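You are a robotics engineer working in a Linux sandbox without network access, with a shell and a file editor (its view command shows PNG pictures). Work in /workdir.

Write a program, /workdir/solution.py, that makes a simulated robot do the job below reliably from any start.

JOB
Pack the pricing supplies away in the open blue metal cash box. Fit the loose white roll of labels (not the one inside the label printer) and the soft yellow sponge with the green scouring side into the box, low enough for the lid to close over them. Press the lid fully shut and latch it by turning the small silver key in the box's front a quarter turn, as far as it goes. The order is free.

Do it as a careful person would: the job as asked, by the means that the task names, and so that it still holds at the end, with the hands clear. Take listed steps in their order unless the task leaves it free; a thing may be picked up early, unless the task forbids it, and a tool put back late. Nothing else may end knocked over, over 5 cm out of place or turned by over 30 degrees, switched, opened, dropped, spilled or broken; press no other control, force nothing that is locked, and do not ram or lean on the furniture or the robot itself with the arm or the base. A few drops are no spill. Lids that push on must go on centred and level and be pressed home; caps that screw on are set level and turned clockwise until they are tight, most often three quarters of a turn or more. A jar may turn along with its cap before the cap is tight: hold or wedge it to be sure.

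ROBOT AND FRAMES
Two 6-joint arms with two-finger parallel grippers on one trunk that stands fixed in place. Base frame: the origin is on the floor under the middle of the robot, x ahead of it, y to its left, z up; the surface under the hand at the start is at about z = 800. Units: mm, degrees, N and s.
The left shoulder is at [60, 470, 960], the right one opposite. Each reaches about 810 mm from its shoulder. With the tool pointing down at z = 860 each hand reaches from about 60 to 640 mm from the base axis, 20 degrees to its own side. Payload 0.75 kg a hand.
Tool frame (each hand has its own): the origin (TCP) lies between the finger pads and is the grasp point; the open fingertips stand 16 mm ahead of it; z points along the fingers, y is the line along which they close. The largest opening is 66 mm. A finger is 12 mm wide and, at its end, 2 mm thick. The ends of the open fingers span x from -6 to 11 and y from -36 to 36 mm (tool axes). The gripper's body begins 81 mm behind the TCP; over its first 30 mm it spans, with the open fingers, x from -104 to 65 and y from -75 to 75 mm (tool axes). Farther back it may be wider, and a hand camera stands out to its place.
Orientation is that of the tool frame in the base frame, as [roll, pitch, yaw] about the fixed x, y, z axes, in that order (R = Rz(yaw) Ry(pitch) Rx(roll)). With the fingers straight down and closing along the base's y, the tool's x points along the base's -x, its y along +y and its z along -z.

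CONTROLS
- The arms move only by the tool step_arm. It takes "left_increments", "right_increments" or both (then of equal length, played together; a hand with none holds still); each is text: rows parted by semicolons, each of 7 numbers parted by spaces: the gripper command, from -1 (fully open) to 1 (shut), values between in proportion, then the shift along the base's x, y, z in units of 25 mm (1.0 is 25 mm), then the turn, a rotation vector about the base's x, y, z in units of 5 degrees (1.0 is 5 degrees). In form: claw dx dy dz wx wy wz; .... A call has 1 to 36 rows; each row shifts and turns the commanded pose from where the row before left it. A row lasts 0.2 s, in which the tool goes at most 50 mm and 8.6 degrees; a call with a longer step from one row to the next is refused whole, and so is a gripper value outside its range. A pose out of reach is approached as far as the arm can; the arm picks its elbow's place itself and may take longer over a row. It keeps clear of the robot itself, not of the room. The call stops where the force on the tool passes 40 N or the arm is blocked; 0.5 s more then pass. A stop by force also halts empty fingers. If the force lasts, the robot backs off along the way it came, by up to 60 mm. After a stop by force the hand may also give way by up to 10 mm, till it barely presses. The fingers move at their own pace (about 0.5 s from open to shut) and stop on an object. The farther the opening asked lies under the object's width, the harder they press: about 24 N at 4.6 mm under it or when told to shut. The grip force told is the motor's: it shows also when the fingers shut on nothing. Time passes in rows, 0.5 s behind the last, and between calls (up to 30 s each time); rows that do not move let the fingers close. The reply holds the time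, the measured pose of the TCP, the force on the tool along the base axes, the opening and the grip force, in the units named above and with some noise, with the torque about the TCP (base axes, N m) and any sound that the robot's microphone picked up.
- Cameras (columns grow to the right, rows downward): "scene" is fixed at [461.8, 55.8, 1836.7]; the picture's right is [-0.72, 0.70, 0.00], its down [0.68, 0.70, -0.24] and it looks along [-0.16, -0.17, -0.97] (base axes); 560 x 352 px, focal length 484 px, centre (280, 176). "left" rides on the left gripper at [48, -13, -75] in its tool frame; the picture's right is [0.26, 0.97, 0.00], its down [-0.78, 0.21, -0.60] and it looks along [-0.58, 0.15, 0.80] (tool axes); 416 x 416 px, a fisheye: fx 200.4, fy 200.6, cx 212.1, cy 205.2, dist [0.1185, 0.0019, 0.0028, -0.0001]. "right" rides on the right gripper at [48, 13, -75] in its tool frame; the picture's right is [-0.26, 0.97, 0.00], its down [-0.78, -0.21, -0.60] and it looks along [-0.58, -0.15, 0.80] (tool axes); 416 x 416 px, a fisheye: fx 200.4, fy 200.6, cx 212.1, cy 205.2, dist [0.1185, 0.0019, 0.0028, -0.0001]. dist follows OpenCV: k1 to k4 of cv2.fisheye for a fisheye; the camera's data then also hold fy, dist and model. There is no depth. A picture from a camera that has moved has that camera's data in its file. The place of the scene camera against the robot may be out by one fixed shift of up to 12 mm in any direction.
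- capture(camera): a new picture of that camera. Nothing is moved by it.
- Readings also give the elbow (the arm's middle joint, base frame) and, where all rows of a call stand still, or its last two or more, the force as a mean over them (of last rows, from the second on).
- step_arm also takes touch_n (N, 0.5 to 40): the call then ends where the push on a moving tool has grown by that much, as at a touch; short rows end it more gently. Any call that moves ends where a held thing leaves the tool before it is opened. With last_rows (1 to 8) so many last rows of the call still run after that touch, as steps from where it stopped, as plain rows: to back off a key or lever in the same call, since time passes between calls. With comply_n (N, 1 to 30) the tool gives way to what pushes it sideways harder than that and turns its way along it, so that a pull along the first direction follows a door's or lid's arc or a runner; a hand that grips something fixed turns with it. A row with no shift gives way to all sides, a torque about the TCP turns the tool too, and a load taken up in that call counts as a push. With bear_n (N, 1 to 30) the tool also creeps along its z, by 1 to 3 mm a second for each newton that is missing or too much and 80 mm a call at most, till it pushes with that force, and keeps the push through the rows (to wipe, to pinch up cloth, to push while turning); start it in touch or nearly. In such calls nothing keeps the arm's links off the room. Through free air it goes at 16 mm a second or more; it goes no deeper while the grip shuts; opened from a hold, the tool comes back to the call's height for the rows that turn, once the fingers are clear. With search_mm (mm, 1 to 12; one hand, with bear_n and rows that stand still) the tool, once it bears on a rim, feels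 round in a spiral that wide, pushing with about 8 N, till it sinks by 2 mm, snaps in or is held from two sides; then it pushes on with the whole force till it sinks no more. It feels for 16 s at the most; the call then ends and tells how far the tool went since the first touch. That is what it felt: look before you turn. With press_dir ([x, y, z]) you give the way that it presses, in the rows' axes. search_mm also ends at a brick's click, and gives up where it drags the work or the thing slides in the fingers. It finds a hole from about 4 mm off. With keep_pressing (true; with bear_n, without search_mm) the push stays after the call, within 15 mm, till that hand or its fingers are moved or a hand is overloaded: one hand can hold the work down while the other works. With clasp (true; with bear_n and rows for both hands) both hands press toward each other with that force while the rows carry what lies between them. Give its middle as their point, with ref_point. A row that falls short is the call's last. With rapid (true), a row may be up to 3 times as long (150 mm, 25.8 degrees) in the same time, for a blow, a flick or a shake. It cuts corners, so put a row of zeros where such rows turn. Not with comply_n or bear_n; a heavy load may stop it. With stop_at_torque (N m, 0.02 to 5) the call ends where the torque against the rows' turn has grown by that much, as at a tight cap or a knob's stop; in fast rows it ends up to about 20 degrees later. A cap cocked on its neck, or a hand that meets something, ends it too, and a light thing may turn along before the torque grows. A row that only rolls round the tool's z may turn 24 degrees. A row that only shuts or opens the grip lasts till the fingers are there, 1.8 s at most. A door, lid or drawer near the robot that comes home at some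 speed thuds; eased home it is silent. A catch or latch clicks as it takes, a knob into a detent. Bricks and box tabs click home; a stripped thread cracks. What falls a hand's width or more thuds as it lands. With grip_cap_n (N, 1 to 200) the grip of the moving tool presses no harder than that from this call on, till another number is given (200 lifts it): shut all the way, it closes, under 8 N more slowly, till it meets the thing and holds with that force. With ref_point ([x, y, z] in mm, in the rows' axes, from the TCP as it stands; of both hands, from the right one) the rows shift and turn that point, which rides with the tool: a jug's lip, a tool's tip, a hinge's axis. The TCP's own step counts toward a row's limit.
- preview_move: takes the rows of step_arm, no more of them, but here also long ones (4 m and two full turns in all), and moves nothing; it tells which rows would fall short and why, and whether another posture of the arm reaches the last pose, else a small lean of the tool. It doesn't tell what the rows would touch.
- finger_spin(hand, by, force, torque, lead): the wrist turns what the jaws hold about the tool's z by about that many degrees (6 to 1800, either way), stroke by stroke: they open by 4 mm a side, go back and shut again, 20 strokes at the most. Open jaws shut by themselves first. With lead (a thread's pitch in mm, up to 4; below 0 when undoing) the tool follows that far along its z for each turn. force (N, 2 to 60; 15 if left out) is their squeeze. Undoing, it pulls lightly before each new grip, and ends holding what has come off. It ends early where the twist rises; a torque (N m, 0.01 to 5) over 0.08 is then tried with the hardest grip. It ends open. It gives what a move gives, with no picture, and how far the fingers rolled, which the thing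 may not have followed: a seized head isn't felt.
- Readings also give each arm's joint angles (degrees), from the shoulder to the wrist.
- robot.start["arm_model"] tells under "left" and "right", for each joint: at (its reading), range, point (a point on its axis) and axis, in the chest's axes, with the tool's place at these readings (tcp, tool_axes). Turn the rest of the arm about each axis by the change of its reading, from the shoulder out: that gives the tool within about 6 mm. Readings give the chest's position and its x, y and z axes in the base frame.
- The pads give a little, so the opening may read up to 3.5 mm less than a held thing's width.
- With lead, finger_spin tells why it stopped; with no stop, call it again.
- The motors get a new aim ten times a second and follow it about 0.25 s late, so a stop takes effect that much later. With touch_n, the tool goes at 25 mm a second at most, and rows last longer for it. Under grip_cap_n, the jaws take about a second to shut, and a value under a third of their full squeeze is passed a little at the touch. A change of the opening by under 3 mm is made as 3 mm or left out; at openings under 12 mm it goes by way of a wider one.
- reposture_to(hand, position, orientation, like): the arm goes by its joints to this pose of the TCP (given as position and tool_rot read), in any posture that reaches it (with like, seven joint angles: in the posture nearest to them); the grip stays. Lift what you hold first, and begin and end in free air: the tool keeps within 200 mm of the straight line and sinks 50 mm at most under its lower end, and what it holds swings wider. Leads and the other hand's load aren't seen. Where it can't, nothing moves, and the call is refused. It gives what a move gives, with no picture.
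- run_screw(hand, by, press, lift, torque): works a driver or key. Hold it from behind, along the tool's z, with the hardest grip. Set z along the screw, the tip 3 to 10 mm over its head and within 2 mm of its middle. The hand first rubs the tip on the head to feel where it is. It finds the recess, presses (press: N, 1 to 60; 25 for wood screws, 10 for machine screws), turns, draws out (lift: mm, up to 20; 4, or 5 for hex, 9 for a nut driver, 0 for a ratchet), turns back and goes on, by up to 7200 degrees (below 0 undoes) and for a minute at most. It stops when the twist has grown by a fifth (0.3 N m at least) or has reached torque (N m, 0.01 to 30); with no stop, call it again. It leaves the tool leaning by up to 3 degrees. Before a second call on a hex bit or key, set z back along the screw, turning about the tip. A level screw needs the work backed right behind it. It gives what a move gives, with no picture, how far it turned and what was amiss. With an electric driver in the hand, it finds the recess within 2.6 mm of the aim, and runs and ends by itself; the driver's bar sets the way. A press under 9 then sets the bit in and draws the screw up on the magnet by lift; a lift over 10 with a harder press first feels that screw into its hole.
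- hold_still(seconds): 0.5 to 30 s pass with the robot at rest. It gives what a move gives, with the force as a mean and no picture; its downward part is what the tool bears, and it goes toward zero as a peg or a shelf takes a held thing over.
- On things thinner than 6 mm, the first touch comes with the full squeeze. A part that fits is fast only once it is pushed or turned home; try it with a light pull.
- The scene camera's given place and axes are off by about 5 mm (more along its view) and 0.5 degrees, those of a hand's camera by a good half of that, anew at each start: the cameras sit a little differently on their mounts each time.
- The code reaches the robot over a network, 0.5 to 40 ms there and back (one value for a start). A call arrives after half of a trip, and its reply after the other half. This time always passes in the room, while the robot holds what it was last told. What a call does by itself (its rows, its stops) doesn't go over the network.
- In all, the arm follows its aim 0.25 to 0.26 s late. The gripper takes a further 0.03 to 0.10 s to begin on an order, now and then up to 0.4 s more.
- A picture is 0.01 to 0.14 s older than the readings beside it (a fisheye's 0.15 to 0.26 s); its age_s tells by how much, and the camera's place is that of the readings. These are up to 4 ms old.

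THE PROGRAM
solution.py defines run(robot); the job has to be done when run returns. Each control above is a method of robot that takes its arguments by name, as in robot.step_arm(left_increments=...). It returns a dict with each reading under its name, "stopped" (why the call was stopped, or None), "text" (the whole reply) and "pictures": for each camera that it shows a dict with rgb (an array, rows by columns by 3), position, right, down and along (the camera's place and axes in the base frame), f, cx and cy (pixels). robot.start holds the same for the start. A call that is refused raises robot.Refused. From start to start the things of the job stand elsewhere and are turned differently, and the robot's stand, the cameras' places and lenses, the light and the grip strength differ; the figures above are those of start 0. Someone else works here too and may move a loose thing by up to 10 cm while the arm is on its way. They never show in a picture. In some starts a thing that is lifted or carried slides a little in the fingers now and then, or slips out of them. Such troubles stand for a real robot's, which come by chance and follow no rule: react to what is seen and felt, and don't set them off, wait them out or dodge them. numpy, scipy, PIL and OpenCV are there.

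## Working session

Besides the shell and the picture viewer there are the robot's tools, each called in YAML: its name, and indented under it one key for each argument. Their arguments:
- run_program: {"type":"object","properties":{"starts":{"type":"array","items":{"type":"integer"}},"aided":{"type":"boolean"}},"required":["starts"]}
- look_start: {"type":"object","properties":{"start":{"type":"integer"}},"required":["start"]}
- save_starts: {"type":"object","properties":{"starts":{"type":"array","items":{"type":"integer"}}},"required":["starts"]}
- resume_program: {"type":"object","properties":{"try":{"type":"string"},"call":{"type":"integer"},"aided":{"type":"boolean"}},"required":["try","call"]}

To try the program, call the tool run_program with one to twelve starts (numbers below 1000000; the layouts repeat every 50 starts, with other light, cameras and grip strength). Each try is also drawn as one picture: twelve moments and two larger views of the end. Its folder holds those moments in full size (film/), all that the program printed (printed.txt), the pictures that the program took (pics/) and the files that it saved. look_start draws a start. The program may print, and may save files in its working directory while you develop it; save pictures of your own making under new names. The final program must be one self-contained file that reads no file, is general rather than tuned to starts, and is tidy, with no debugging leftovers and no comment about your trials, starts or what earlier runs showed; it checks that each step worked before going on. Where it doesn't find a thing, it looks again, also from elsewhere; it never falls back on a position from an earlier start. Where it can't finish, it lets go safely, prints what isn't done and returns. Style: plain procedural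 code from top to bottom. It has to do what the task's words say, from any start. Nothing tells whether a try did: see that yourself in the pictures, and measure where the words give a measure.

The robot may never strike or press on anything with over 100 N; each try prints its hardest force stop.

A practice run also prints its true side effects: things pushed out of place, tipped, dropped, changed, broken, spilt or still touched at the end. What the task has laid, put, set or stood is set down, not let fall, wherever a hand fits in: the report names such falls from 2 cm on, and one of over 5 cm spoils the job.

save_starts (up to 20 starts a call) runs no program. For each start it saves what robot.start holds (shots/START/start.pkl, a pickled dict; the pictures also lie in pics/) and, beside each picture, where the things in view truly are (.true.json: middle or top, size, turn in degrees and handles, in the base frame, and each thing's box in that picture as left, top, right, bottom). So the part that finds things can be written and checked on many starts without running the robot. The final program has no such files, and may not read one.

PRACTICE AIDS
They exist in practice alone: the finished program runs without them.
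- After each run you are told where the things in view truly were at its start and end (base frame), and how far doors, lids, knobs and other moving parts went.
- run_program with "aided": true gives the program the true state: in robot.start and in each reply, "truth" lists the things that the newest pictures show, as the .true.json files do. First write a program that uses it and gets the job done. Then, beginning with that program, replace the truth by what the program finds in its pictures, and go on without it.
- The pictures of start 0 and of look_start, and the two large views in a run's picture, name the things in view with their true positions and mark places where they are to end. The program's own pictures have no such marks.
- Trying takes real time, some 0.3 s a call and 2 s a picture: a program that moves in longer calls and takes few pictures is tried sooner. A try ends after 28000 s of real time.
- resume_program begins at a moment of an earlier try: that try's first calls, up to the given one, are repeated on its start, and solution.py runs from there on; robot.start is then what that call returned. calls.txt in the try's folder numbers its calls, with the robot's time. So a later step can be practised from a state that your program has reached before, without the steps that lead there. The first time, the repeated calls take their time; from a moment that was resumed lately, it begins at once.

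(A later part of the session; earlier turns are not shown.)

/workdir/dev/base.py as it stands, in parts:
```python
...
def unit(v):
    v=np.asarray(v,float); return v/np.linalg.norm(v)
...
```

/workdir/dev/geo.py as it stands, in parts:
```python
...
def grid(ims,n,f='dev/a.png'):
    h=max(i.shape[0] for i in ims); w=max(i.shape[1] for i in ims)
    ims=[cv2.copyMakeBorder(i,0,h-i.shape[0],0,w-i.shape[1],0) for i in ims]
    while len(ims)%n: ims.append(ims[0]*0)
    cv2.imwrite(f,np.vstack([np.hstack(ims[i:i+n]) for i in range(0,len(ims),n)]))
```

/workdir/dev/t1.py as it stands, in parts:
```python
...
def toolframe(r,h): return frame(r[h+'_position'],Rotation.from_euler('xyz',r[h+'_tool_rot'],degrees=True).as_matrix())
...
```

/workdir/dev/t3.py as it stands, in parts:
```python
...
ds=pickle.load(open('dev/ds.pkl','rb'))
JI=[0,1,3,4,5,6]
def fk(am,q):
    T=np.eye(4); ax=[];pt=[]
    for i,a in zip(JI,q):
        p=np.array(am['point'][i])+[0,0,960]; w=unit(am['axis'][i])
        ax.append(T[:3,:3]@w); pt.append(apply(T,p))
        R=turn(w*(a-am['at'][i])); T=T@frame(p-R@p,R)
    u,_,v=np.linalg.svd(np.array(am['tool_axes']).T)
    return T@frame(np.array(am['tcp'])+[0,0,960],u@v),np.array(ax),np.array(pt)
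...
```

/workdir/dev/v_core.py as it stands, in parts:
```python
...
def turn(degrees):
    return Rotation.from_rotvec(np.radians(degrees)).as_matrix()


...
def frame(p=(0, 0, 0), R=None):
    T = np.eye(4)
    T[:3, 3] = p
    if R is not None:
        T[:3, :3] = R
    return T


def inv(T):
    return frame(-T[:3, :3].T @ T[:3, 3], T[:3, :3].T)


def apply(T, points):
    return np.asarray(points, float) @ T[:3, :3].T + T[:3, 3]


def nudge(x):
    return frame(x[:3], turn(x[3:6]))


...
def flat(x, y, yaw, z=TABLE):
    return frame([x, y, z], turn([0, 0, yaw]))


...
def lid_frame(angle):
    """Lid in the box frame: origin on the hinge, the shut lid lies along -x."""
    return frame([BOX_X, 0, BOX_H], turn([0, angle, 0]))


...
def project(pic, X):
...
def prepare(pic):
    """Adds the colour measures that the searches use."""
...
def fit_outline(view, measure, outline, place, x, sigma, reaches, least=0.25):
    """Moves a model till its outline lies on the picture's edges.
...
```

```bash
cd /workdir; python3 - <<'E' | sed 's/  */ /g'
import pickle,numpy as np,glob
np.set_printoptions(precision=2,suppress=True,linewidth=200)
rec=pickle.load(open(sorted(glob.glob('runs/*/rec.pkl'))[-1],'rb'))
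qp=None
for i,(h,qc,q,F,T) in enumerate(rec):
    if i%41==0: print(h,q); qp=q; cp=qc
    print('%5.1f'%(qc-cp)[0],'lag',qc-q,'dq',q-qp,F); qp=q; cp=qc
E
```

```text
right [ 39.02 4.29 114.94 0.52 60.21 38.82]
 0.0 lag [ 0.14 1.59 -0.27 -0.48 -0.73 0.28] dq [0. 0. 0. 0. 0. 0.] [2.1, 2.8, 5.1]
 -0.0 lag [ 0.24 1.57 -0.4 -0.5 -0.44 0.39] dq [-0.1 0.02 0.13 0.02 -0.29 -0.11] [1.1, 2.5, 5.9]
 0.0 lag [ 0.26 1.59 -0.47 -0.5 -0.39 0.31] dq [-0.01 -0.02 0.06 -0. -0.05 0.09] [1.9, 2.3, 5.0]
 0.0 lag [ 0.25 1.51 -0.41 -0.48 -0.51 0.29] dq [ 0.01 0.08 -0.06 -0.02 0.12 0.02] [1.6, 1.9, 5.3]
 0.3 lag [ 0.41 1.25 -0.75 -0.24 -0.42 0.57] dq [ 0.14 -0.03 0.04 0.05 0.21 0.02] [-0.6, -0.5, 0.6]
 0.3 lag [ 0.36 0.94 -0.98 0.01 -0.4 0.64] dq [ 0.35 0. -0.07 0.05 0.28 0.23] [-3.8, -4.1, -4.4]
 0.3 lag [ 0.28 0.65 -1.14 -0.08 -0.34 0.25] dq [ 0.38 -0. -0.15 0.39 0.24 0.69] [0.6, -0.2, -4.2]
 0.3 lag [ 0.49 0.33 -1.15 -0.28 -0.2 0.6 ] dq [ 0.08 0.02 -0.29 0.5 0.16 -0.05] [-2.9, -4.4, -8.2]
 0.3 lag [ 0.43 0.06 -1.27 -0.3 -0.14 0.59] dq [ 0.36 -0.04 -0.18 0.32 0.24 0.32] [0.3, 0.3, -8.3]
 0.3 lag [ 0.38 -0.16 -1.09 -0.25 -0.19 0.74] dq [ 0.35 -0.08 -0.48 0.25 0.36 0.15] [0.8, 1.1, -8.5]
 0.3 lag [ 0.41 -0.36 -0.85 -0.09 -0.52 0.51] dq [ 0.27 -0.1 -0.54 0.14 0.63 0.53] [-0.1, -0.8, -8.8]
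 -0.0 lag [ 0.39 -0.37 -0.77 -0.09 -0.59 0.49] dq [ 0.01 0.01 -0.08 -0. 0.07 0.02] [0.7, -0.8, -9.6]
 -0.3 lag [ 0.13 -0. -0.48 -0.43 -0.38 0.26] dq [-0.03 -0.07 0. 0.05 -0.5 -0.07] [9.3, 10.0, -0.8]
 -0.3 lag [ 0.22 0.3 -0.4 -0.58 -0.47 0.19] dq [-0.39 -0. 0.22 -0.15 -0.21 -0.23] [8.2, 9.6, 0.9]
 -0.3 lag [ 0.21 0.66 -0.52 -0.6 -0.27 0.57] dq [-0.29 -0.06 0.42 -0.29 -0.5 -0.68] [4.6, 4.4, -0.7]
 -0.3 lag [ 0.18 0.95 -0.46 -0.59 -0.3 0.39] dq [-0.27 0.01 0.24 -0.31 -0.27 -0.13] [6.3, 6.2, 3.7]
 -0.3 lag [ 0.2 1.24 -0.47 -0.56 -0.4 0.26] dq [-0.32 0.01 0.31 -0.33 -0.2 -0.17] [2.9, 4.2, 4.6]
 -0.3 lag [ 0.2 1.54 -0.54 -0.55 -0.32 0.52] dq [-0.3 -0. 0.37 -0.31 -0.39 -0.56] [3.4, 4.5, 4.3]
 -0.3 lag [ 0.15 1.79 -0.53 -0.37 -0.22 0.34] dq [-0.25 0.05 0.3 -0.48 -0.39 -0.12] [1.4, 0.3, 4.5]
 -0.3 lag [ 0.26 1.97 -0.56 -0.64 -0.36 0.43] dq [-0.4 0.12 0.32 -0.03 -0.16 -0.39] [1.5, 1.2, 6.9]
 -0.3 lag [ 0.07 1.9 -0.48 -0.4 -0.45 0.27] dq [-0.11 0.37 0.22 -0.54 -0.21 -0.14] [0.5, 1.5, 6.4]
 -0.3 lag [ 0.11 2. -0.68 -0.66 -0.32 0.39] dq [-0.34 0.21 0.5 -0.04 -0.43 -0.42] [0.4, 2.6, 6.4]
 -0.3 lag [ 0.15 1.8 -0.48 -0.4 -0.39 0.33] dq [-0.34 0.5 0.1 -0.56 -0.23 -0.24] [1.7, 1.7, 5.7]
 -0.3 lag [ 0.26 1.81 -0.4 -0.82 -0.47 0.5 ] dq [-0.41 0.28 0.23 0.11 -0.22 -0.47] [1.8, 2.1, 7.0]
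 -0.3 lag [ 0.06 1.99 -0.71 -0.51 -0.04 0.36] dq [-0.1 0.12 0.61 -0.6 -0.74 -0.16] [1.1, 2.9, 6.9]
 -0.3 lag [ 0.3 1.87 -0.47 -0.8 -0.36 0.5 ] dq [-0.55 0.42 0.05 -0.02 0.02 -0.44] [0.8, 1.8, 5.4]
 -0.0 lag [ 0.32 1.88 -0.53 -0.8 -0.31 0.52] dq [-0.02 -0.01 0.06 -0. -0.05 -0.02] [1.9, 2.2, 5.1]
 0.3 lag [ 0.49 1.5 -0.77 -0.52 -0.34 0.81] dq [ 0.13 0.08 -0.06 0.02 0.34 0.01] [0.2, -2.1, 2.0]
 0.3 lag [ 0.49 1.18 -1.04 -0.37 -0.22 0.79] dq [ 0.3 0.02 -0.03 0.15 0.17 0.31] [-3.6, -2.8, -1.7]
 0.3 lag [ 0.51 0.93 -1.38 -0.41 0.03 1. ] dq [ 0.28 -0.05 0.04 0.34 0.05 0.1 ] [-4.8, -5.5, -5.9]
 0.3 lag [ 0.6 0.54 -1.2 -0.62 -0.13 1.07] dq [ 0.21 0.08 -0.48 0.51 0.46 0.23] [-2.6, -3.7, -6.6]
 0.3 lag [ 0.44 0.27 -1.12 -0.34 -0.23 0.92] dq [ 0.46 -0.02 -0.38 0.02 0.4 0.45] [-3.1, -5.0, -7.2]
 0.3 lag [ 0.23 0.04 -1.33 -0. -0.01 0.19] dq [ 0.51 -0.07 -0.09 -0.04 0.08 1.03] [0.5, -2.4, -9.0]
 0.3 lag [ 0.52 -0.12 -1.21 -0.22 -0.18 0.64] dq [ 0.02 -0.14 -0.42 0.51 0.47 -0.15] [0.1, -0.9, -9.3]
 0.3 lag [ 0.56 0.06 -1.24 -0.55 -0.2 0.99] dq [ 0.26 -0.48 -0.27 0.64 0.32 -0.05] [1.7, 0.5, -7.3]
 0.3 lag [ 0.42 -0.19 -1.05 -0.19 -0.35 0.81] dq [ 0.44 -0.05 -0.49 -0.07 0.46 0.48] [-0.2, -1.0, -9.7]
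 0.3 lag [ 0.51 0.07 -1.25 -0.53 -0.11 0.81] dq [ 0.21 -0.55 -0.1 0.64 0.06 0.31] [0.3, -1.1, -9.7]
 -2.4 lag [-0.01 1.79 -0.36 -0.56 -0.55 -0. ] dq [-1.88 0.67 1.5 -2.36 -1.97 -1.59] [1.3, 1.9, 6.0]
 0.0 lag [ 0.11 1.73 -0.47 -0.47 -0.42 0.06] dq [-0.12 0.07 0.11 -0.1 -0.12 -0.06] [1.4, 1.6, 5.9]
 2.4 lag [ 0.64 -0.07 -1.38 -0.35 0.02 0.86] dq [ 1.87 -0.6 -1.49 2.28 1.96 1.6 ] [-0.5, -0.3, -8.9]
 0.0 lag [ 0.53 -0.02 -1.18 -0.44 -0.16 0.79] dq [ 0.11 -0.05 -0.2 0.09 0.18 0.07] [-0.2, -1.4, -8.7]
left [ 74.71 27.43 93.06 -52.99 57.96 103.66]
 0.0 lag [ 0.19 1.53 -1.5 0.11 0.83 -0.18] dq [0. 0. 0. 0. 0. 0.] [1.5, -3.5, 4.9]
 0.0 lag [ 0.13 1.38 -1.54 0.66 0.85 -0.5 ] dq [ 0.07 0.15 0.04 -0.55 -0.01 0.32] [0.9, -3.9, 6.2]
 0.0 lag [ 0.13 1.35 -1.55 0.67 0.85 -0.47] dq [-0. 0.03 0.02 -0.01 0. -0.03] [1.6, -2.4, 6.3]
 -0.0 lag [ 0.12 1.35 -1.6 0.69 0.87 -0.52] dq [ 0.01 -0. 0.05 -0.02 -0.02 0.05] [0.2, -2.3, 4.8]
 0.3 lag [ 0.16 1.01 -1.93 0.63 1.08 -0.19] dq [ 0.26 0.04 0.03 0.37 0.09 -0.03] [-0.6, 8.7, 0.9]
 0.3 lag [ 0.1 0.67 -2.06 0.78 0.98 -0.54] dq [ 0.36 0.04 -0.17 0.15 0.4 0.65] [-2.1, 13.6, -1.1]
 0.3 lag [ 0.02 0.37 -2.07 0.89 0.9 -0.36] dq [ 0.38 0. -0.29 0.19 0.38 0.11] [-1.0, 7.2, -1.1]
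 0.3 lag [ 0.09 0.09 -1.95 0.63 0.84 -0.56] dq [ 0.22 -0.03 -0.41 0.56 0.36 0.5 ] [-0.6, 4.4, -3.0]
 0.3 lag [ 0.08 -0.18 -2.22 0.9 1.04 -0.57] dq [ 0.32 -0.03 -0.03 0.03 0.1 0.31] [1.2, 2.9, -5.6]
 0.3 lag [ 0.07 -0.49 -1.81 0.67 0.53 -0.24] dq [ 0.3 0. -0.71 0.53 0.81 -0.03] [-0.9, 6.9, -5.7]
 0.3 lag [-0.11 -0.82 -2. 0.96 0.73 -0.44] dq [ 0.48 0.03 -0.11 0.02 0.1 0.5 ] [1.3, 0.1, -7.8]
 0.0 lag [-0.1 -0.75 -2.05 0.98 0.82 -0.44] dq [-0.01 -0.07 0.05 -0.03 -0.09 -0. ] [0.5, -0.5, -7.1]
 -0.3 lag [-0.39 -0.5 -1.63 0.64 0.41 -0.72] dq [-0.01 0.04 -0.12 0.05 0.11 -0.02] [-0.5, -7.4, -2.5]
 -0.3 lag [-0.2 -0.13 -1.51 0.43 0.78 -0.66] dq [-0.49 -0.07 0.18 -0.09 -0.67 -0.36] [1.4, -13.5, -0.9]
 -0.3 lag [-0.35 0.25 -1.62 0.81 0.62 -0.83] dq [-0.15 -0.08 0.41 -0.69 -0.14 -0.13] [1.8, -11.9, 0.2]
 -0.3 lag [-0.3 0.49 -1.35 0.64 0.42 -0.3 ] dq [-0.36 0.07 0.02 -0.13 -0.1 -0.83] [-0.3, -3.1, 1.9]
 -0.3 lag [-0.26 0.79 -1.19 0.34 0.43 -0.4 ] dq [-0.33 -0. 0.15 -0. -0.31 -0.2 ] [0.6, -6.4, 5.0]
 -0.3 lag [-0.32 1.08 -1.43 0.53 0.48 -0.64] dq [-0.25 0. 0.53 -0.48 -0.35 -0.06] [0.7, -5.7, 4.9]
 -0.3 lag [-0.23 1.2 -1.3 0.54 0.51 -0.51] dq [-0.38 0.18 0.17 -0.31 -0.33 -0.43] [-1.1, -1.7, 4.8]
 -0.3 lag [-0.33 1.15 -1.16 0.45 0.39 -0.71] dq [-0.21 0.35 0.16 -0.22 -0.18 -0.1 ] [0.0, -4.5, 5.7]
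 -0.3 lag [-0.26 1.18 -1.03 0.26 0.35 -0.68] dq [-0.36 0.27 0.17 -0.11 -0.27 -0.32] [-1.1, -4.4, 5.7]
 -0.3 lag [-0.23 1.19 -1.19 0.38 0.53 -0.78] dq [-0.33 0.29 0.46 -0.42 -0.48 -0.2 ] [-0.1, -4.7, 6.6]
 -0.3 lag [-0.19 1.26 -1.26 0.31 0.55 -0.67] dq [-0.34 0.23 0.38 -0.23 -0.32 -0.41] [-1.6, -4.1, 5.1]
 -0.3 lag [-0.26 1.23 -1.25 0.27 0.63 -0.73] dq [-0.23 0.33 0.29 -0.26 -0.37 -0.24] [1.0, -4.2, 6.4]
 -0.3 lag [-0.22 1.35 -1.41 0.36 0.59 -0.88] dq [-0.33 0.18 0.47 -0.39 -0.26 -0.14] [0.4, -3.9, 5.9]
 -0.3 lag [-0.19 1.26 -1.29 0.32 0.56 -0.77] dq [-0.33 0.38 0.18 -0.27 -0.27 -0.42] [0.2, -1.6, 5.2]
 0.0 lag [-0.19 1.16 -1.32 0.28 0.56 -0.61] dq [ 0. 0.1 0.03 0.04 -0. -0.15] [-0.8, 1.6, 5.0]
 0.3 lag [ 0.06 0.85 -1.64 0.56 0.87 -0.63] dq [ 0.04 0.01 0.02 0.02 -0.01 0.32] [1.7, -2.9, 1.6]
 0.3 lag [ 0.06 0.52 -1.93 0.64 0.87 -0.36] dq [ 0.31 0.03 -0.01 0.21 0.3 0.03] [-1.5, 9.2, -1.0]
 0.3 lag [-0.05 0.25 -2.22 0.82 0.99 -0.53] dq [ 0.4 -0.03 -0.01 0.13 0.17 0.47] [-0.5, 4.3, -2.8]
 0.3 lag [ 0.09 -0.08 -2.21 0.74 1. -0.52] dq [ 0.16 0.03 -0.3 0.37 0.29 0.28] [-1.4, 8.0, -4.9]
 0.3 lag [ 0.17 -0.32 -2.3 0.62 1.16 -0.23] dq [ 0.23 -0.06 -0.21 0.42 0.14 0.02] [0.5, 3.3, -7.1]
 0.3 lag [ 0.04 -0.68 -2.16 0.83 0.99 -0.36] dq [ 0.42 0.05 -0.44 0.09 0.47 0.43] [-0.4, 4.5, -8.0]
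 0.3 lag [ 0.09 -0.92 -2.01 0.52 0.78 -0.05] dq [ 0.26 -0.06 -0.45 0.61 0.51 -0.01] [0.8, 2.2, -8.4]
 0.3 lag [ 0.06 -0.95 -2.29 0.78 1.06 -0.49] dq [ 0.33 -0.27 -0.01 0.03 0.02 0.74] [1.1, 1.9, -8.8]
 0.3 lag [-0.01 -1.15 -2.03 0.88 0.68 -0.41] dq [ 0.37 -0.1 -0.56 0.2 0.68 0.21] [0.6, 2.1, -8.5]
 0.3 lag [-0.03 -0.83 -2.27 0.94 0.94 -0.45] dq [ 0.32 -0.62 -0.06 0.24 0.04 0.35] [0.8, -3.2, -7.3]
 -2.4 lag [-0.41 1.37 -1.41 0.45 0.4 -0.96] dq [-2.02 0.2 1.54 -1.91 -1.85 -1.89] [-0.5, -2.9, 5.2]
 0.0 lag [-0.35 1.23 -1.46 0.55 0.45 -0.89] dq [-0.06 0.14 0.04 -0.1 -0.06 -0.07] [-0.8, -4.0, 5.1]
 2.4 lag [ 0.05 -0.81 -2.32 0.9 1.17 -0.25] dq [ 2. -0.36 -1.54 2.05 1.68 1.77] [1.7, 2.5, -9.1]
 0.0 lag [-0. -0.82 -2. 0.73 0.9 -0.35] dq [ 0.05 0.02 -0.32 0.18 0.27 0.1 ] [0.0, 2.5, -7.4]
```

```bash
cd /workdir; cat > dev/t5.py <<'E'
import sys; sys.path.insert(0,'dev')
from t1 import *
from scipy.optimize import least_squares
def dark(v):
    return (np.clip((105-v['smooth'].max(2))/45,0,1)*(1-v['blue'])).astype(np.float32)
# corners (x,z) on plane |y|=33: back edge low, tip a, tip b, front edge low
init={'far':[(-10,-30),(-1.5,15.5),(8,15),(22.5,-30)],'near':[(-6.5,-30),(-2.5,15.5),(7,15),(25,-30)]}
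def fpoints(Cs,h):
    P=[];A=[];I=[];K=[]
    for k,side in (('near',1 if h=='right' else -1),('far',-1 if h=='right' else 1)):
        c=np.array([[x,33*side,z] for x,z in Cs[k]])
        for e,(a,b,ts) in enumerate(((c[0],c[1],np.linspace(0,.93,14)),(c[1],c[2],np.linspace(.25,.75,5)),(c[3],c[2],np.linspace(0,.9,14)))):
            for t in ts:
                p=a+(b-a)*t; P.append(p);A.append(p+unit(b-a));I.append(p+unit(c.mean(0)-p));K.append((k,e,t))
    return np.array([P,A,I]),K
views=[]
for s in range(30):
    d=pickle.load(open(f'shots/{s}/start.pkl','rb'))
    for h in('left','right'):
        v=prepare(d['pictures'][h]); v['mount']=inv(toolframe(d,h))@v['camera']; views.append((s,h,v))
mm={h:None for h in('left','right')}
for h in mm:
    M=[v['mount'] for s,hh,v in views if hh==h]; mm[h]=frame(np.mean([m[:3,3] for m in M],0),Rotation.from_matrix([m[:3,:3] for m in M]).mean().as_matrix())
Cs={k:np.array(v,float) for k,v in init.items()}
for it in range(5):
    obs=[];X=[]
    for s,h,v in views:
        O,K=fpoints(Cs,h); M=mm[h]
        place=lambda x,P,M=M: apply(inv(frame(M[:3,3]+x[:3],turn(x[3:])@M[:3,:3])),P)
        f=fit_outline(v,dark(v),lambda x:O,place,np.zeros(6),[2.5,2.5,2.5,.3,.3,.3],(14,14,8,4,2,2))
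        X.append([*f['x'],f['share']]); v['f']=f
        idx=[int(np.argmin(np.linalg.norm(O[0]-p,axis=1))) for p in f['edges'][0]]
        obs.append((h,v,place,f['x'],idx,f['edges']))
    X=np.array(X)
    def res(c):
        C2={'near':c[:8].reshape(4,2),'far':c[8:].reshape(4,2)}; O={h:fpoints(C2,h)[0][0] for h in mm}
        return np.concatenate([((project(v,pl(x-m0[h],O[h][idx]))-e[1])*e[2]).sum(1) for h,v,pl,x,idx,e in obs]+[(c-c0)*2])
    m0={h:X[i::2,:6].mean(0)*0 for i,h in enumerate(('left','right'))}
    c0=np.r_[Cs['near'].ravel(),Cs['far'].ravel()]
    r=least_squares(res,c0); Cs={'near':r.x[:8].reshape(4,2),'far':r.x[8:].reshape(4,2)}
    print(it,np.sqrt(np.mean(r.fun**2)).round(2),'L',X[0::2].mean(0),X[0::2].std(0),'R',X[1::2].mean(0),X[1::2].std(0))
print(Cs, X[:,6].min())
for i in (0,1,2,3,6,7): print(views[i][:2],X[i],views[i][2]['f']['doubt'])
ims=[]
for i in (0,1,2,3,12,13,18,19):
    s,h,v=views[i]; im=cv2.resize((255*(v['rgb'][130:300,90:330,::-1]/255)**.6).astype(np.uint8),None,fx=2,fy=2,interpolation=cv2.INTER_CUBIC)
    for u in project(v,obs[i][2](obs[i][3],fpoints(Cs,h)[0][0])): cv2.circle(im,tuple(np.int32((u+.5-[90,130])*2)),1,(0,0,255),-1)
    ims.append(im)
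geo.grid(ims,4)
E
python3 dev/t5.py | sed 's/  */ /g'
```

```text
Traceback (most recent call last):
  File "/workdir/dev/t5.py", line 40, in <module>
    r=least_squares(res,c0); Cs={'near':r.x[:8].reshape(4,2),'far':r.x[8:].reshape(4,2)}
  File "/workdir/dev/t5.py", line 37, in res
    return np.concatenate([((project(v,pl(x-m0[h],O[h][idx]))-e[1])*e[2]).sum(1) for h,v,pl,x,idx,e in obs]+[(c-c0)*2])
                             ~~~~~~~^^^^^^^^^^^^^^^^^^^^^^^^^
  File "/workdir/dev/v_core.py", line 84, in project
    return np.stack([pic["cx"] + pic["f"] * X[..., 0] * s,
                                 ~~~~~~~~~^~~~~~~~~~~
TypeError: unsupported operand type(s) for *: 'dict' and 'float'
```

View /workdir/dev/a.png

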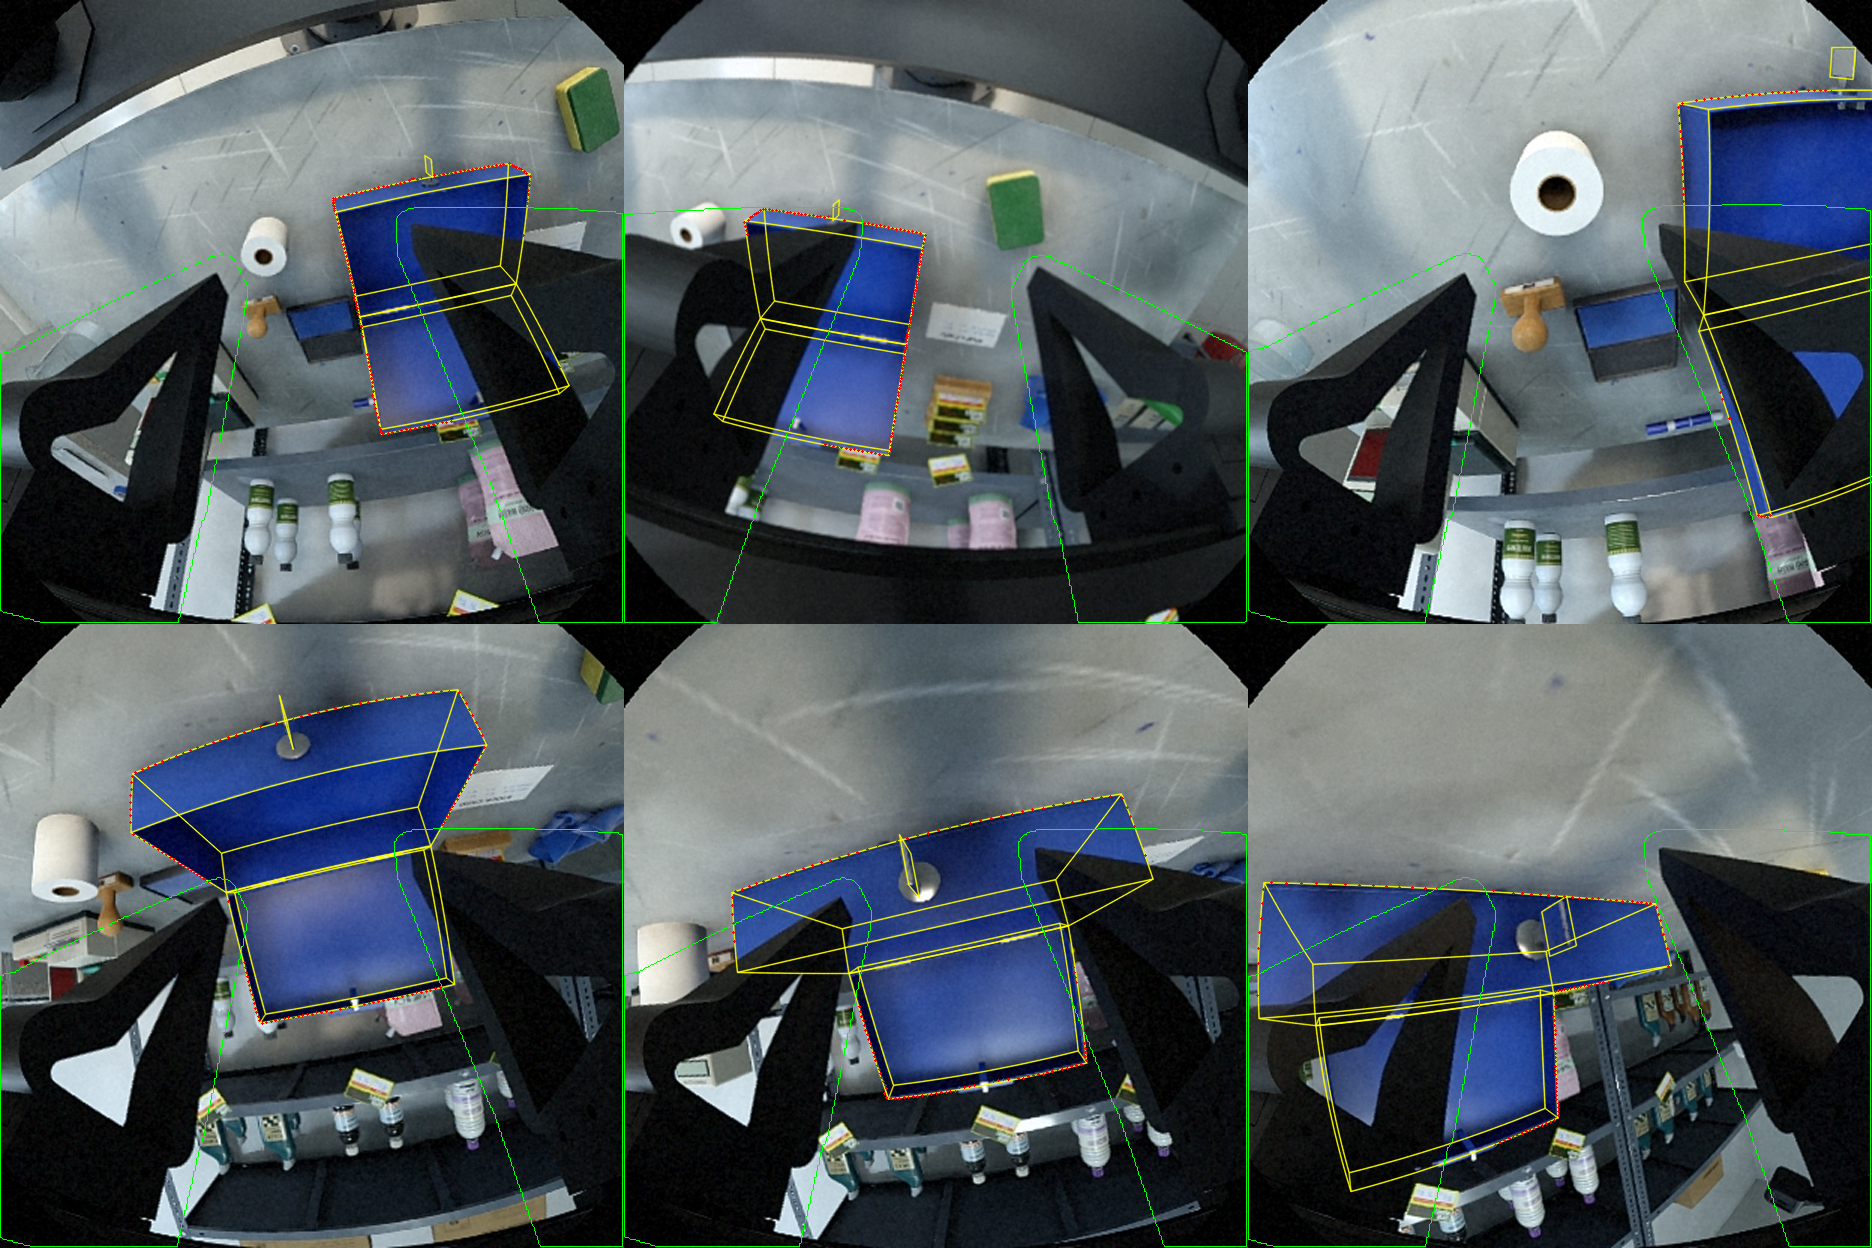

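```bash
cd /workdir; sed -i "s/; v\['f'\]=f/; v['fit']=f/; s/views\[i\]\[2\]\['f'\]\['doubt'\]/views[i][2]['fit']['doubt']/" dev/t5.py; python3 dev/t5.py | sed 's/  */ /g'
```

```text
0 0.3 L [-0.12 0.64 -1.87 0.04 -0.12 -0.08 0.86] [2.09 1.42 2.42 0.11 0.07 0.07 0.07] R [-0.54 -0.33 -0.24 -0.14 -0.13 0.11 0.85] [1.61 1.53 1.93 0.1 0.06 0.06 0.06]
1 0.28 L [-0.19 0.61 -1.75 0. -0.08 -0.06 0.92] [2.06 1.41 2.54 0.13 0.09 0.09 0.06] R [-0.59 -0.31 -0.17 -0.12 -0.1 0.11 0.93] [1.61 1.53 2.14 0.12 0.09 0.09 0.04]
2 0.28 L [-0.21 0.62 -1.7 -0.03 -0.05 -0.02 0.94] [2.04 1.4 2.58 0.14 0.11 0.11 0.05] R [-0.61 -0.31 -0.15 -0.09 -0.08 0.08 0.95] [1.57 1.52 2.19 0.13 0.12 0.1 0.04]
3 0.29 L [-0.24 0.63 -1.67 -0.05 -0.02 0.01 0.94] [2.02 1.4 2.6 0.14 0.12 0.11 0.05] R [-0.63 -0.32 -0.13 -0.07 -0.06 0.05 0.96] [1.56 1.52 2.2 0.14 0.13 0.1 0.04]
4 0.29 L [-0.25 0.63 -1.65 -0.06 -0.01 0.02 0.95] [2.02 1.4 2.6 0.14 0.12 0.11 0.05] R [-0.65 -0.32 -0.11 -0.06 -0.05 0.04 0.96] [1.56 1.52 2.21 0.14 0.13 0.1 0.04]
{'near': array([[ -6.57, -30. ],
 [ -2.46, 16.02],
 [ 8.11, 15.7 ],
 [ 24.4 , -30.23]]), 'far': array([[-10.73, -29.86],
 [ -1.51, 14.16],
 [ 8.51, 14.15],
 [ 22.35, -30.07]])} 0.7727272727272727
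(0, 'left') [ 1.17 -1.03 -6.77 0.03 -0.05 -0.03 1. ] [0.34 0.49 0.54 0.23 0.25 0.22]
(0, 'right') [-0.82 0.5 1.49 -0.2 0.05 0.15 0.94] [0.31 0.47 0.49 0.23 0.24 0.22]
(1, 'left') [ 1.55 -0.06 -2.69 0.09 0.14 -0.1 0.95] [0.34 0.49 0.51 0.23 0.26 0.24]
(1, 'right') [ 0.29 -2.29 -1.37 0.19 0.12 -0.14 1. ] [0.32 0.48 0.49 0.23 0.26 0.23]
(3, 'left') [-0.38 0.72 -2.4 -0.22 -0.09 0.16 1. ] [0.31 0.48 0.48 0.23 0.25 0.22]
(3, 'right') [-0.28 -0.81 -1.14 0.03 -0.06 -0.02 1. ] [0.31 0.47 0.47 0.23 0.24 0.22]
```

```bash
cd /workdir; cat > dev/t6.py <<'E'
import sys; sys.path.insert(0,'dev')
from t3 import *
pic0=dict(model='fisheye',f=200.4,fy=200.6,cx=212.1,cy=205.2,dist=[0.1185,0.0019,0.0028,-0.0001])
L=lid_frame(105)
def reshape(P,g):
    Q=P.copy(); lid=P[:,2]>53.5; lid|=P[:,0]>85.5
    Q[~lid]=P[~lid]+P[~lid]*[g[0]/85,g[1]/125,g[2]/53]
    l=apply(inv(L),P[lid]); l=l+l*[g[3]/170,g[4]/125,g[5]/30]; Q[lid]=apply(lid_frame(105+g[6]),l)
    return Q
for (s,h),D in ds.items():
    D=[d for d in D if d['tag'][-1]=='w' and d['share']>.75]+D[1:2]
    B=flat(471,-50 if s==0 else 0,0)
    def res(x):
        out=[]; g=x[:7]; pic=dict(pic0,f=200.4*(1+x[8]/100),fy=200.6*(1+x[8]/100))
        for i,d in enumerate(D):
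            C=d['T']@nudge(x[9+6*i:15+6*i])@d['mount']; P,gl,n=d['edges']
            out.append(((project(pic,apply(inv(C)@B,reshape(P,g)))-gl)*n).sum(1)+x[7])
        return np.concatenate(out+[[x[1]*10,x[8]/2,x[6]*3],x[:8]/10])
    r=least_squares(res,np.r_[np.zeros(9),np.concatenate([d['x'] for d in D])])
    print(s,h,'rms',np.sqrt(np.mean(r.fun**2)).round(2),'dims',r.x[:7],'bias',r.x[7].round(2),'f%',r.x[8].round(2))
for d in ds[(0,'left')]:
    if d['tag'][-1]=='w': T=d['T']; print(d['q'][JI],(T[:3,:3]@d['x'][:3]).round(1),(T[:3,:3]@d['x'][3:]).round(1),round(d['share'],2))
E
python3 dev/t6.py | sed 's/  */ /g'
```

```text
0 right rms 0.28 dims [ 2.89 0. -1.86 -0.78 -0.12 4.12 0.04] bias 0.51 f% 0.31
0 left rms 0.27 dims [ 2.49 -0. -1.43 -1.09 0.23 0. 0.16] bias 0.03 f% -0.64
1 right rms 0.33 dims [ 4.29 0. -2.74 -1.32 -0.36 -7.24 -0.09] bias 0.64 f% -0.13
1 left rms 0.32 dims [ 1.76 -0. -0.3 -1.13 -0.04 -0. 0.01] bias -1.0 f% 0.27
3 right rms 0.27 dims [ 1.94 0. -2.28 -0.64 -0.65 2.01 0.04] bias 0.71 f% -0.3
3 left rms 0.25 dims [-0.23 0. -0.37 -0.43 -0.13 -0. 0.29] bias -0.65 f% -0.17
[ 78. 37.9 59.7 -45.2 76.5 86.5] [-13.8 -3.4 1.7] [ 0.9 1.4 -3. ] 0.88
[ 64. 29.4 60.9 -12.6 74.9 57.8] [-10. -2.8 8.6] [-1.4 0.1 -3.5] 0.85
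[57.9 23.3 67.1 -3. 73. 26.7] [-10.3 0.1 6.6] [-2.3 -1.3 -3.4] 0.85
[ 74.9 32.2 57.4 -30. 78.9 49.9] [-13.6 -4.3 4.7] [ 0.1 0.8 -3.4] 0.86
[ 57.9 14.1 103.2 -10.6 30. 74.5] [-8.5 -0.7 10.5] [-1. -1.2 -1.8] 0.89
[ 79.1 36.9 61.1 -44.2 75.7 106.8] [-13.4 -4.2 2.8] [ 0.9 1.5 -2.9] 0.87
[ 72.8 57.1 13.7 -25.9 101.5 49.2] [-10.2 -7.9 11.1] [-1. 0.7 -4. ] 0.82
[ 70.5 29.3 65.8 -19.6 75.6 47.3] [-13.1 -0.4 2.4] [ 0. 1.1 -3.4] 0.83
[ 66.3 24.3 79.8 -18.7 58.5 92.8] [-11. -3. 8.1] [-1.1 0.1 -2.9] 0.81
[ 69.7 58.2 15.5 -20.9 99.9 52.3] [-8.1 -7.4 18.3] [-3.4 0.1 -3.4] 0.84
[ 65.7 35.3 61.4 -16. 71.9 70.6] [-11. -3.7 6.6] [-0.9 0.5 -3.1] 0.9
[ 65.1 6.7 97.9 -18.7 45.6 74.5] [-11.6 -1.9 10.2] [-0.6 -0.4 -2.5] 0.8
[ 74.2 46.5 43.1 -33.1 84.2 91.5] [-11.6 -5.7 4.5] [ 0.3 1.3 -3.6] 0.84
[ 63.7 25.7 66.6 -10.1 73.6 40.5] [-11.1 -1.4 6.6] [-1.7 -0.5 -3.6] 0.8
[ 69.6 18.2 77.4 -18.7 68.3 72.2] [-10.8 -4.9 9.6] [-0.6 0.7 -2.9] 0.86
```

```bash
cd /workdir; cat > dev/t7.py <<'E'
import sys; sys.path.insert(0,'dev')
from t3 import *
pic=dict(model='fisheye',f=200.4,fy=200.6,cx=212.1,cy=205.2,dist=[0.1185,0.0019,0.0028,-0.0001])
for (s,h),D in ds.items():
    for i,d in enumerate(D): d['s']=np.clip((d['q']-D[i-1]['q'])[JI]/1.5,-1,1)
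    D=[d for d in D[1:] if d['tag'][-1]=='w' and d['q'][3]>30]+D[1:2]
    B=flat(471,-50 if s==0 else 0,0)
    for d in D:
        T,d['ax'],d['pt']=fk(d['am'],d['q'][JI])
        pts=[(d['pt'][1]+d['pt'][2])/2,(d['pt'][2]+d['pt'][4])/2,(d['pt'][4]*0.6+d['T'][:3,3]*0.4)]; m=[1.3,1.0,1.1]; first=[1,2,4]
        d['g']=np.array([sum(np.cross((p-d['pt'][j])/1000,[0,0,-9.8*mm])@d['ax'][j] for p,mm,f in zip(pts,m,first) if j<=f) for j in range(6)])
    def res(x,mode):
        out=[]
        for d in D:
            q=np.radians(d['q'][JI])
            dq=x[:6]+x[12:18]*d['g']*(mode>0)+(x[18:24]*d['s'] if mode==2 else 0)+(x[18:24]*(q-1) if mode==3 else 0)+(x[18:24]*np.tanh(d['g']/.1) if mode==4 else 0)
            T=np.eye(4)
            for j in range(6):
                R=turn(d['ax'][j]*dq[j]); T=T@frame(d['pt'][j]-R@d['pt'][j],R)
            C=T@d['T']@nudge(x[6:12])@d['mount']
            P,g,n=d['edges']; P=P.copy(); P[np.abs(P[:,2]-53)<.01,2]=52
            out.append(((project(pic,apply(inv(C)@B,P))-g)*n).sum(1)+x[24])
        return np.concatenate(out+[x[:6]/3,x[6:9]/3,x[9:12]/.4,x[12:]/1])
    print(s,h)
    for mode in (0,1,2,3,4):
        r=least_squares(res,np.zeros(25),args=(mode,))
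        print('  ',mode,'rms',np.sqrt(np.mean(r.fun[:-25]**2)).round(2),r.x[:6],r.x[6:9].round(1),r.x[13:17],r.x[18:24] if mode>1 else '')
E
python3 dev/t7.py| sed 's/  */ /g'
```

```text
0 right
 0 rms 0.56 [ 1.13 -0.33 0.84 -1.62 -2.44 0.3 ] [1.8 1.2 2.3] [0. 0. 0. 0.] 
 1 rms 0.43 [ 1.31 -0.94 1.21 -2. -2.49 0.67] [1.1 1.8 1.9] [ 0.04 0. 0.56 -0.3 ] 
 2 rms 0.42 [ 1.25 -0.78 0.97 -1.98 -2.49 0.61] [1.4 1.7 1.1] [ 0.04 0.04 0.44 -0.42] [-0. -0.02 -0.01 0.01 0.01 0.08]
 3 rms 0.4 [ 1.2 0.8 1.45 -0.84 -2.84 0.66] [ 1.6 1.7 -0.7] [-0.09 0.02 1.73 -0.59] [-0.28 0.56 -0.28 1.12 -0.2 0.28]
 4 rms 0.43 [ 1.33 -0.92 1.16 -2.03 -2.49 0.71] [1. 1.8 1.9] [ 0.05 -0. 0.49 -0.08] [ 0. -0.1 0.13 0.05 -0.08 0. ]
0 left
 0 rms 1.0 [-0.38 0.01 -0.17 2.07 -1.08 -3.76] [ 5.5 -0.6 -8. ] [0. 0. 0. 0.] 
 1 rms 0.94 [-0.15 -0.84 2.17 1.68 -1.45 -3.16] [ 3.2 -2.5 -7.7] [ 0.02 -0.25 0.31 -1.32] 
 2 rms 0.83 [-0.22 -1.32 3.01 1.52 -1.4 -3.6 ] [ 4.9 -2.8 -5.9] [ 0.03 -0.37 1.65 -1.45] [ 0.08 -0.14 0. 0.17 0.02 0.07]
 3 rms 0.84 [-0.26 -2.37 2.41 4.06 -1.06 -3.34] [ 4.3 -2.8 -2.9] [ 0.14 -0.31 3.08 -2.21] [1.74 0.7 1.52 2.34 0.99 0.52]
 4 rms 0.88 [-0.16 -0.49 3.53 1.25 -1.48 -3.34] [ 3.2 -2.4 -8. ] [-0.01 -0.63 0.08 -2.13] [-0. -0.05 0.39 0.74 0.45 0. ]
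1 right
 0 rms 0.55 [-0.24 0.18 -0.22 1.3 -0.09 -0.26] [ 2. -2.6 -1.4] [0. 0. 0. 0.] 
 1 rms 0.48 [-0.22 -0.04 -0.87 1.14 -0.17 -0.12] [ 1.8 -2.2 -1.6] [ 0. 0.2 0.29 -0.56] 
 2 rms 0.47 [-0.21 -0.04 -0.22 1.13 -0.16 -0.15] [ 1.7 -2.2 -1.6] [ 0. 0.07 0.4 -0.59] [ 0.02 0. -0.01 0.04 0.03 0.02]
 3 rms 0.45 [-0.31 -1.62 0.7 1.83 -0.52 -0.25] [ 2.4 -2.4 -4.3] [ 0.11 -0.07 0.94 -0.38] [-0.49 -1.45 -0.53 0.63 -0.24 0.19]
 4 rms 0.47 [-0.23 0.02 -0.88 1.26 -0.17 -0.17] [ 1.8 -2.3 -1.5] [-0. 0.22 0.52 -0.61] [-0. 0. -0.1 -0.21 0.01 0. ]
1 left
 0 rms 0.46 [ 0.45 -0.16 0.22 0.05 -1.79 -2.75] [ 4.6 0.6 -1.7] [0. 0. 0. 0.] 
 1 rms 0.44 [ 0.55 -0.32 -0.12 -0.15 -1.86 -2.58] [ 3.9 0.5 -1.1] [-0. 0.13 0.34 -0.33] 
 2 rms 0.42 [ 0.52 -0.19 0.5 -0.17 -1.94 -2.53] [ 4.3 -0. -1.5] [-0.01 0.03 0.06 -0.59] [ 0.01 -0. -0.06 -0.01 -0.06 0.07]
 3 rms 0.4 [ 0.45 0.17 1.63 0.65 -2.44 -2.64] [ 4.3 -0.3 -3.7] [-0.08 -0.07 1.06 -0.26] [-0.63 -0.54 -1.05 0.76 -0.65 0.19]
 4 rms 0.44 [ 0.54 -0.23 -0.11 -0.08 -1.86 -2.6 ] [ 4. 0.6 -1.1] [-0.01 0.13 0.41 -0.45] [-0. -0.03 -0.01 -0.09 0.04 0. ]
3 right
 0 rms 0.47 [ 1.7 0.33 -0.33 -3.18 -1.13 2.07] [ 1.1 -0.1 -0.5] [0. 0. 0. 0.] 
 1 rms 0.41 [ 1.85 -0.51 0.29 -3.41 -1.25 2.25] [0.6 0.5 0.8] [ 0.04 -0.02 0.52 -0.01] 
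 2 rms 0.38 [ 1.83 -0.49 0.1 -3.42 -1.28 2.26] [0.3 0.4 0.2] [ 0.04 0.01 0.46 -0.02] [-0.05 -0.03 -0.02 -0.04 -0.01 -0.01]
 3 rms 0.4 [ 1.86 0.5 -1.08 -3.41 -1.16 2.27] [0.6 0.2 0.1] [-0.01 0.2 0.48 -0.22] [-0.07 0.63 0.3 0.03 0.12 0.03]
 4 rms 0.41 [ 1.86 -0.49 0.29 -3.49 -1.24 2.26] [0.6 0.5 0.7] [ 0.04 -0.02 0.43 0.06] [-0. -0.05 0.03 0.11 -0.02 0. ]
3 left
 0 rms 0.35 [-0.31 -0. 0.07 0.06 0.85 -0.22] [ 0.1 0.1 -0.7] [0. 0. 0. 0.] 
 1 rms 0.34 [-0.4 0.48 -0.67 0.15 0.97 -0.4 ] [ 0.8 0.7 -1.1] [-0.03 0.09 -0.05 0.03] 
 2 rms 0.32 [-0.46 0.59 -0.17 0.16 0.93 -0.4 ] [ 1.3 0.4 -1.6] [-0.03 -0.01 -0.26 -0.12] [-0. -0.02 -0.06 -0.02 -0.06 0.04]
 3 rms 0.33 [-0.45 -1.13 0.09 0.32 0.84 -0.44] [ 1.3 0.6 -2. ] [ 0.09 -0.05 0.02 0.09] [-0.18 -1.06 -0.27 0.13 -0.21 0.1 ]
 4 rms 0.34 [-0.41 0.48 -0.63 0.23 0.97 -0.41] [ 0.9 0.7 -1.1] [-0.03 0.09 0.01 -0.04] [ 0. 0.05 -0.07 -0.09 0.02 0. ]
```

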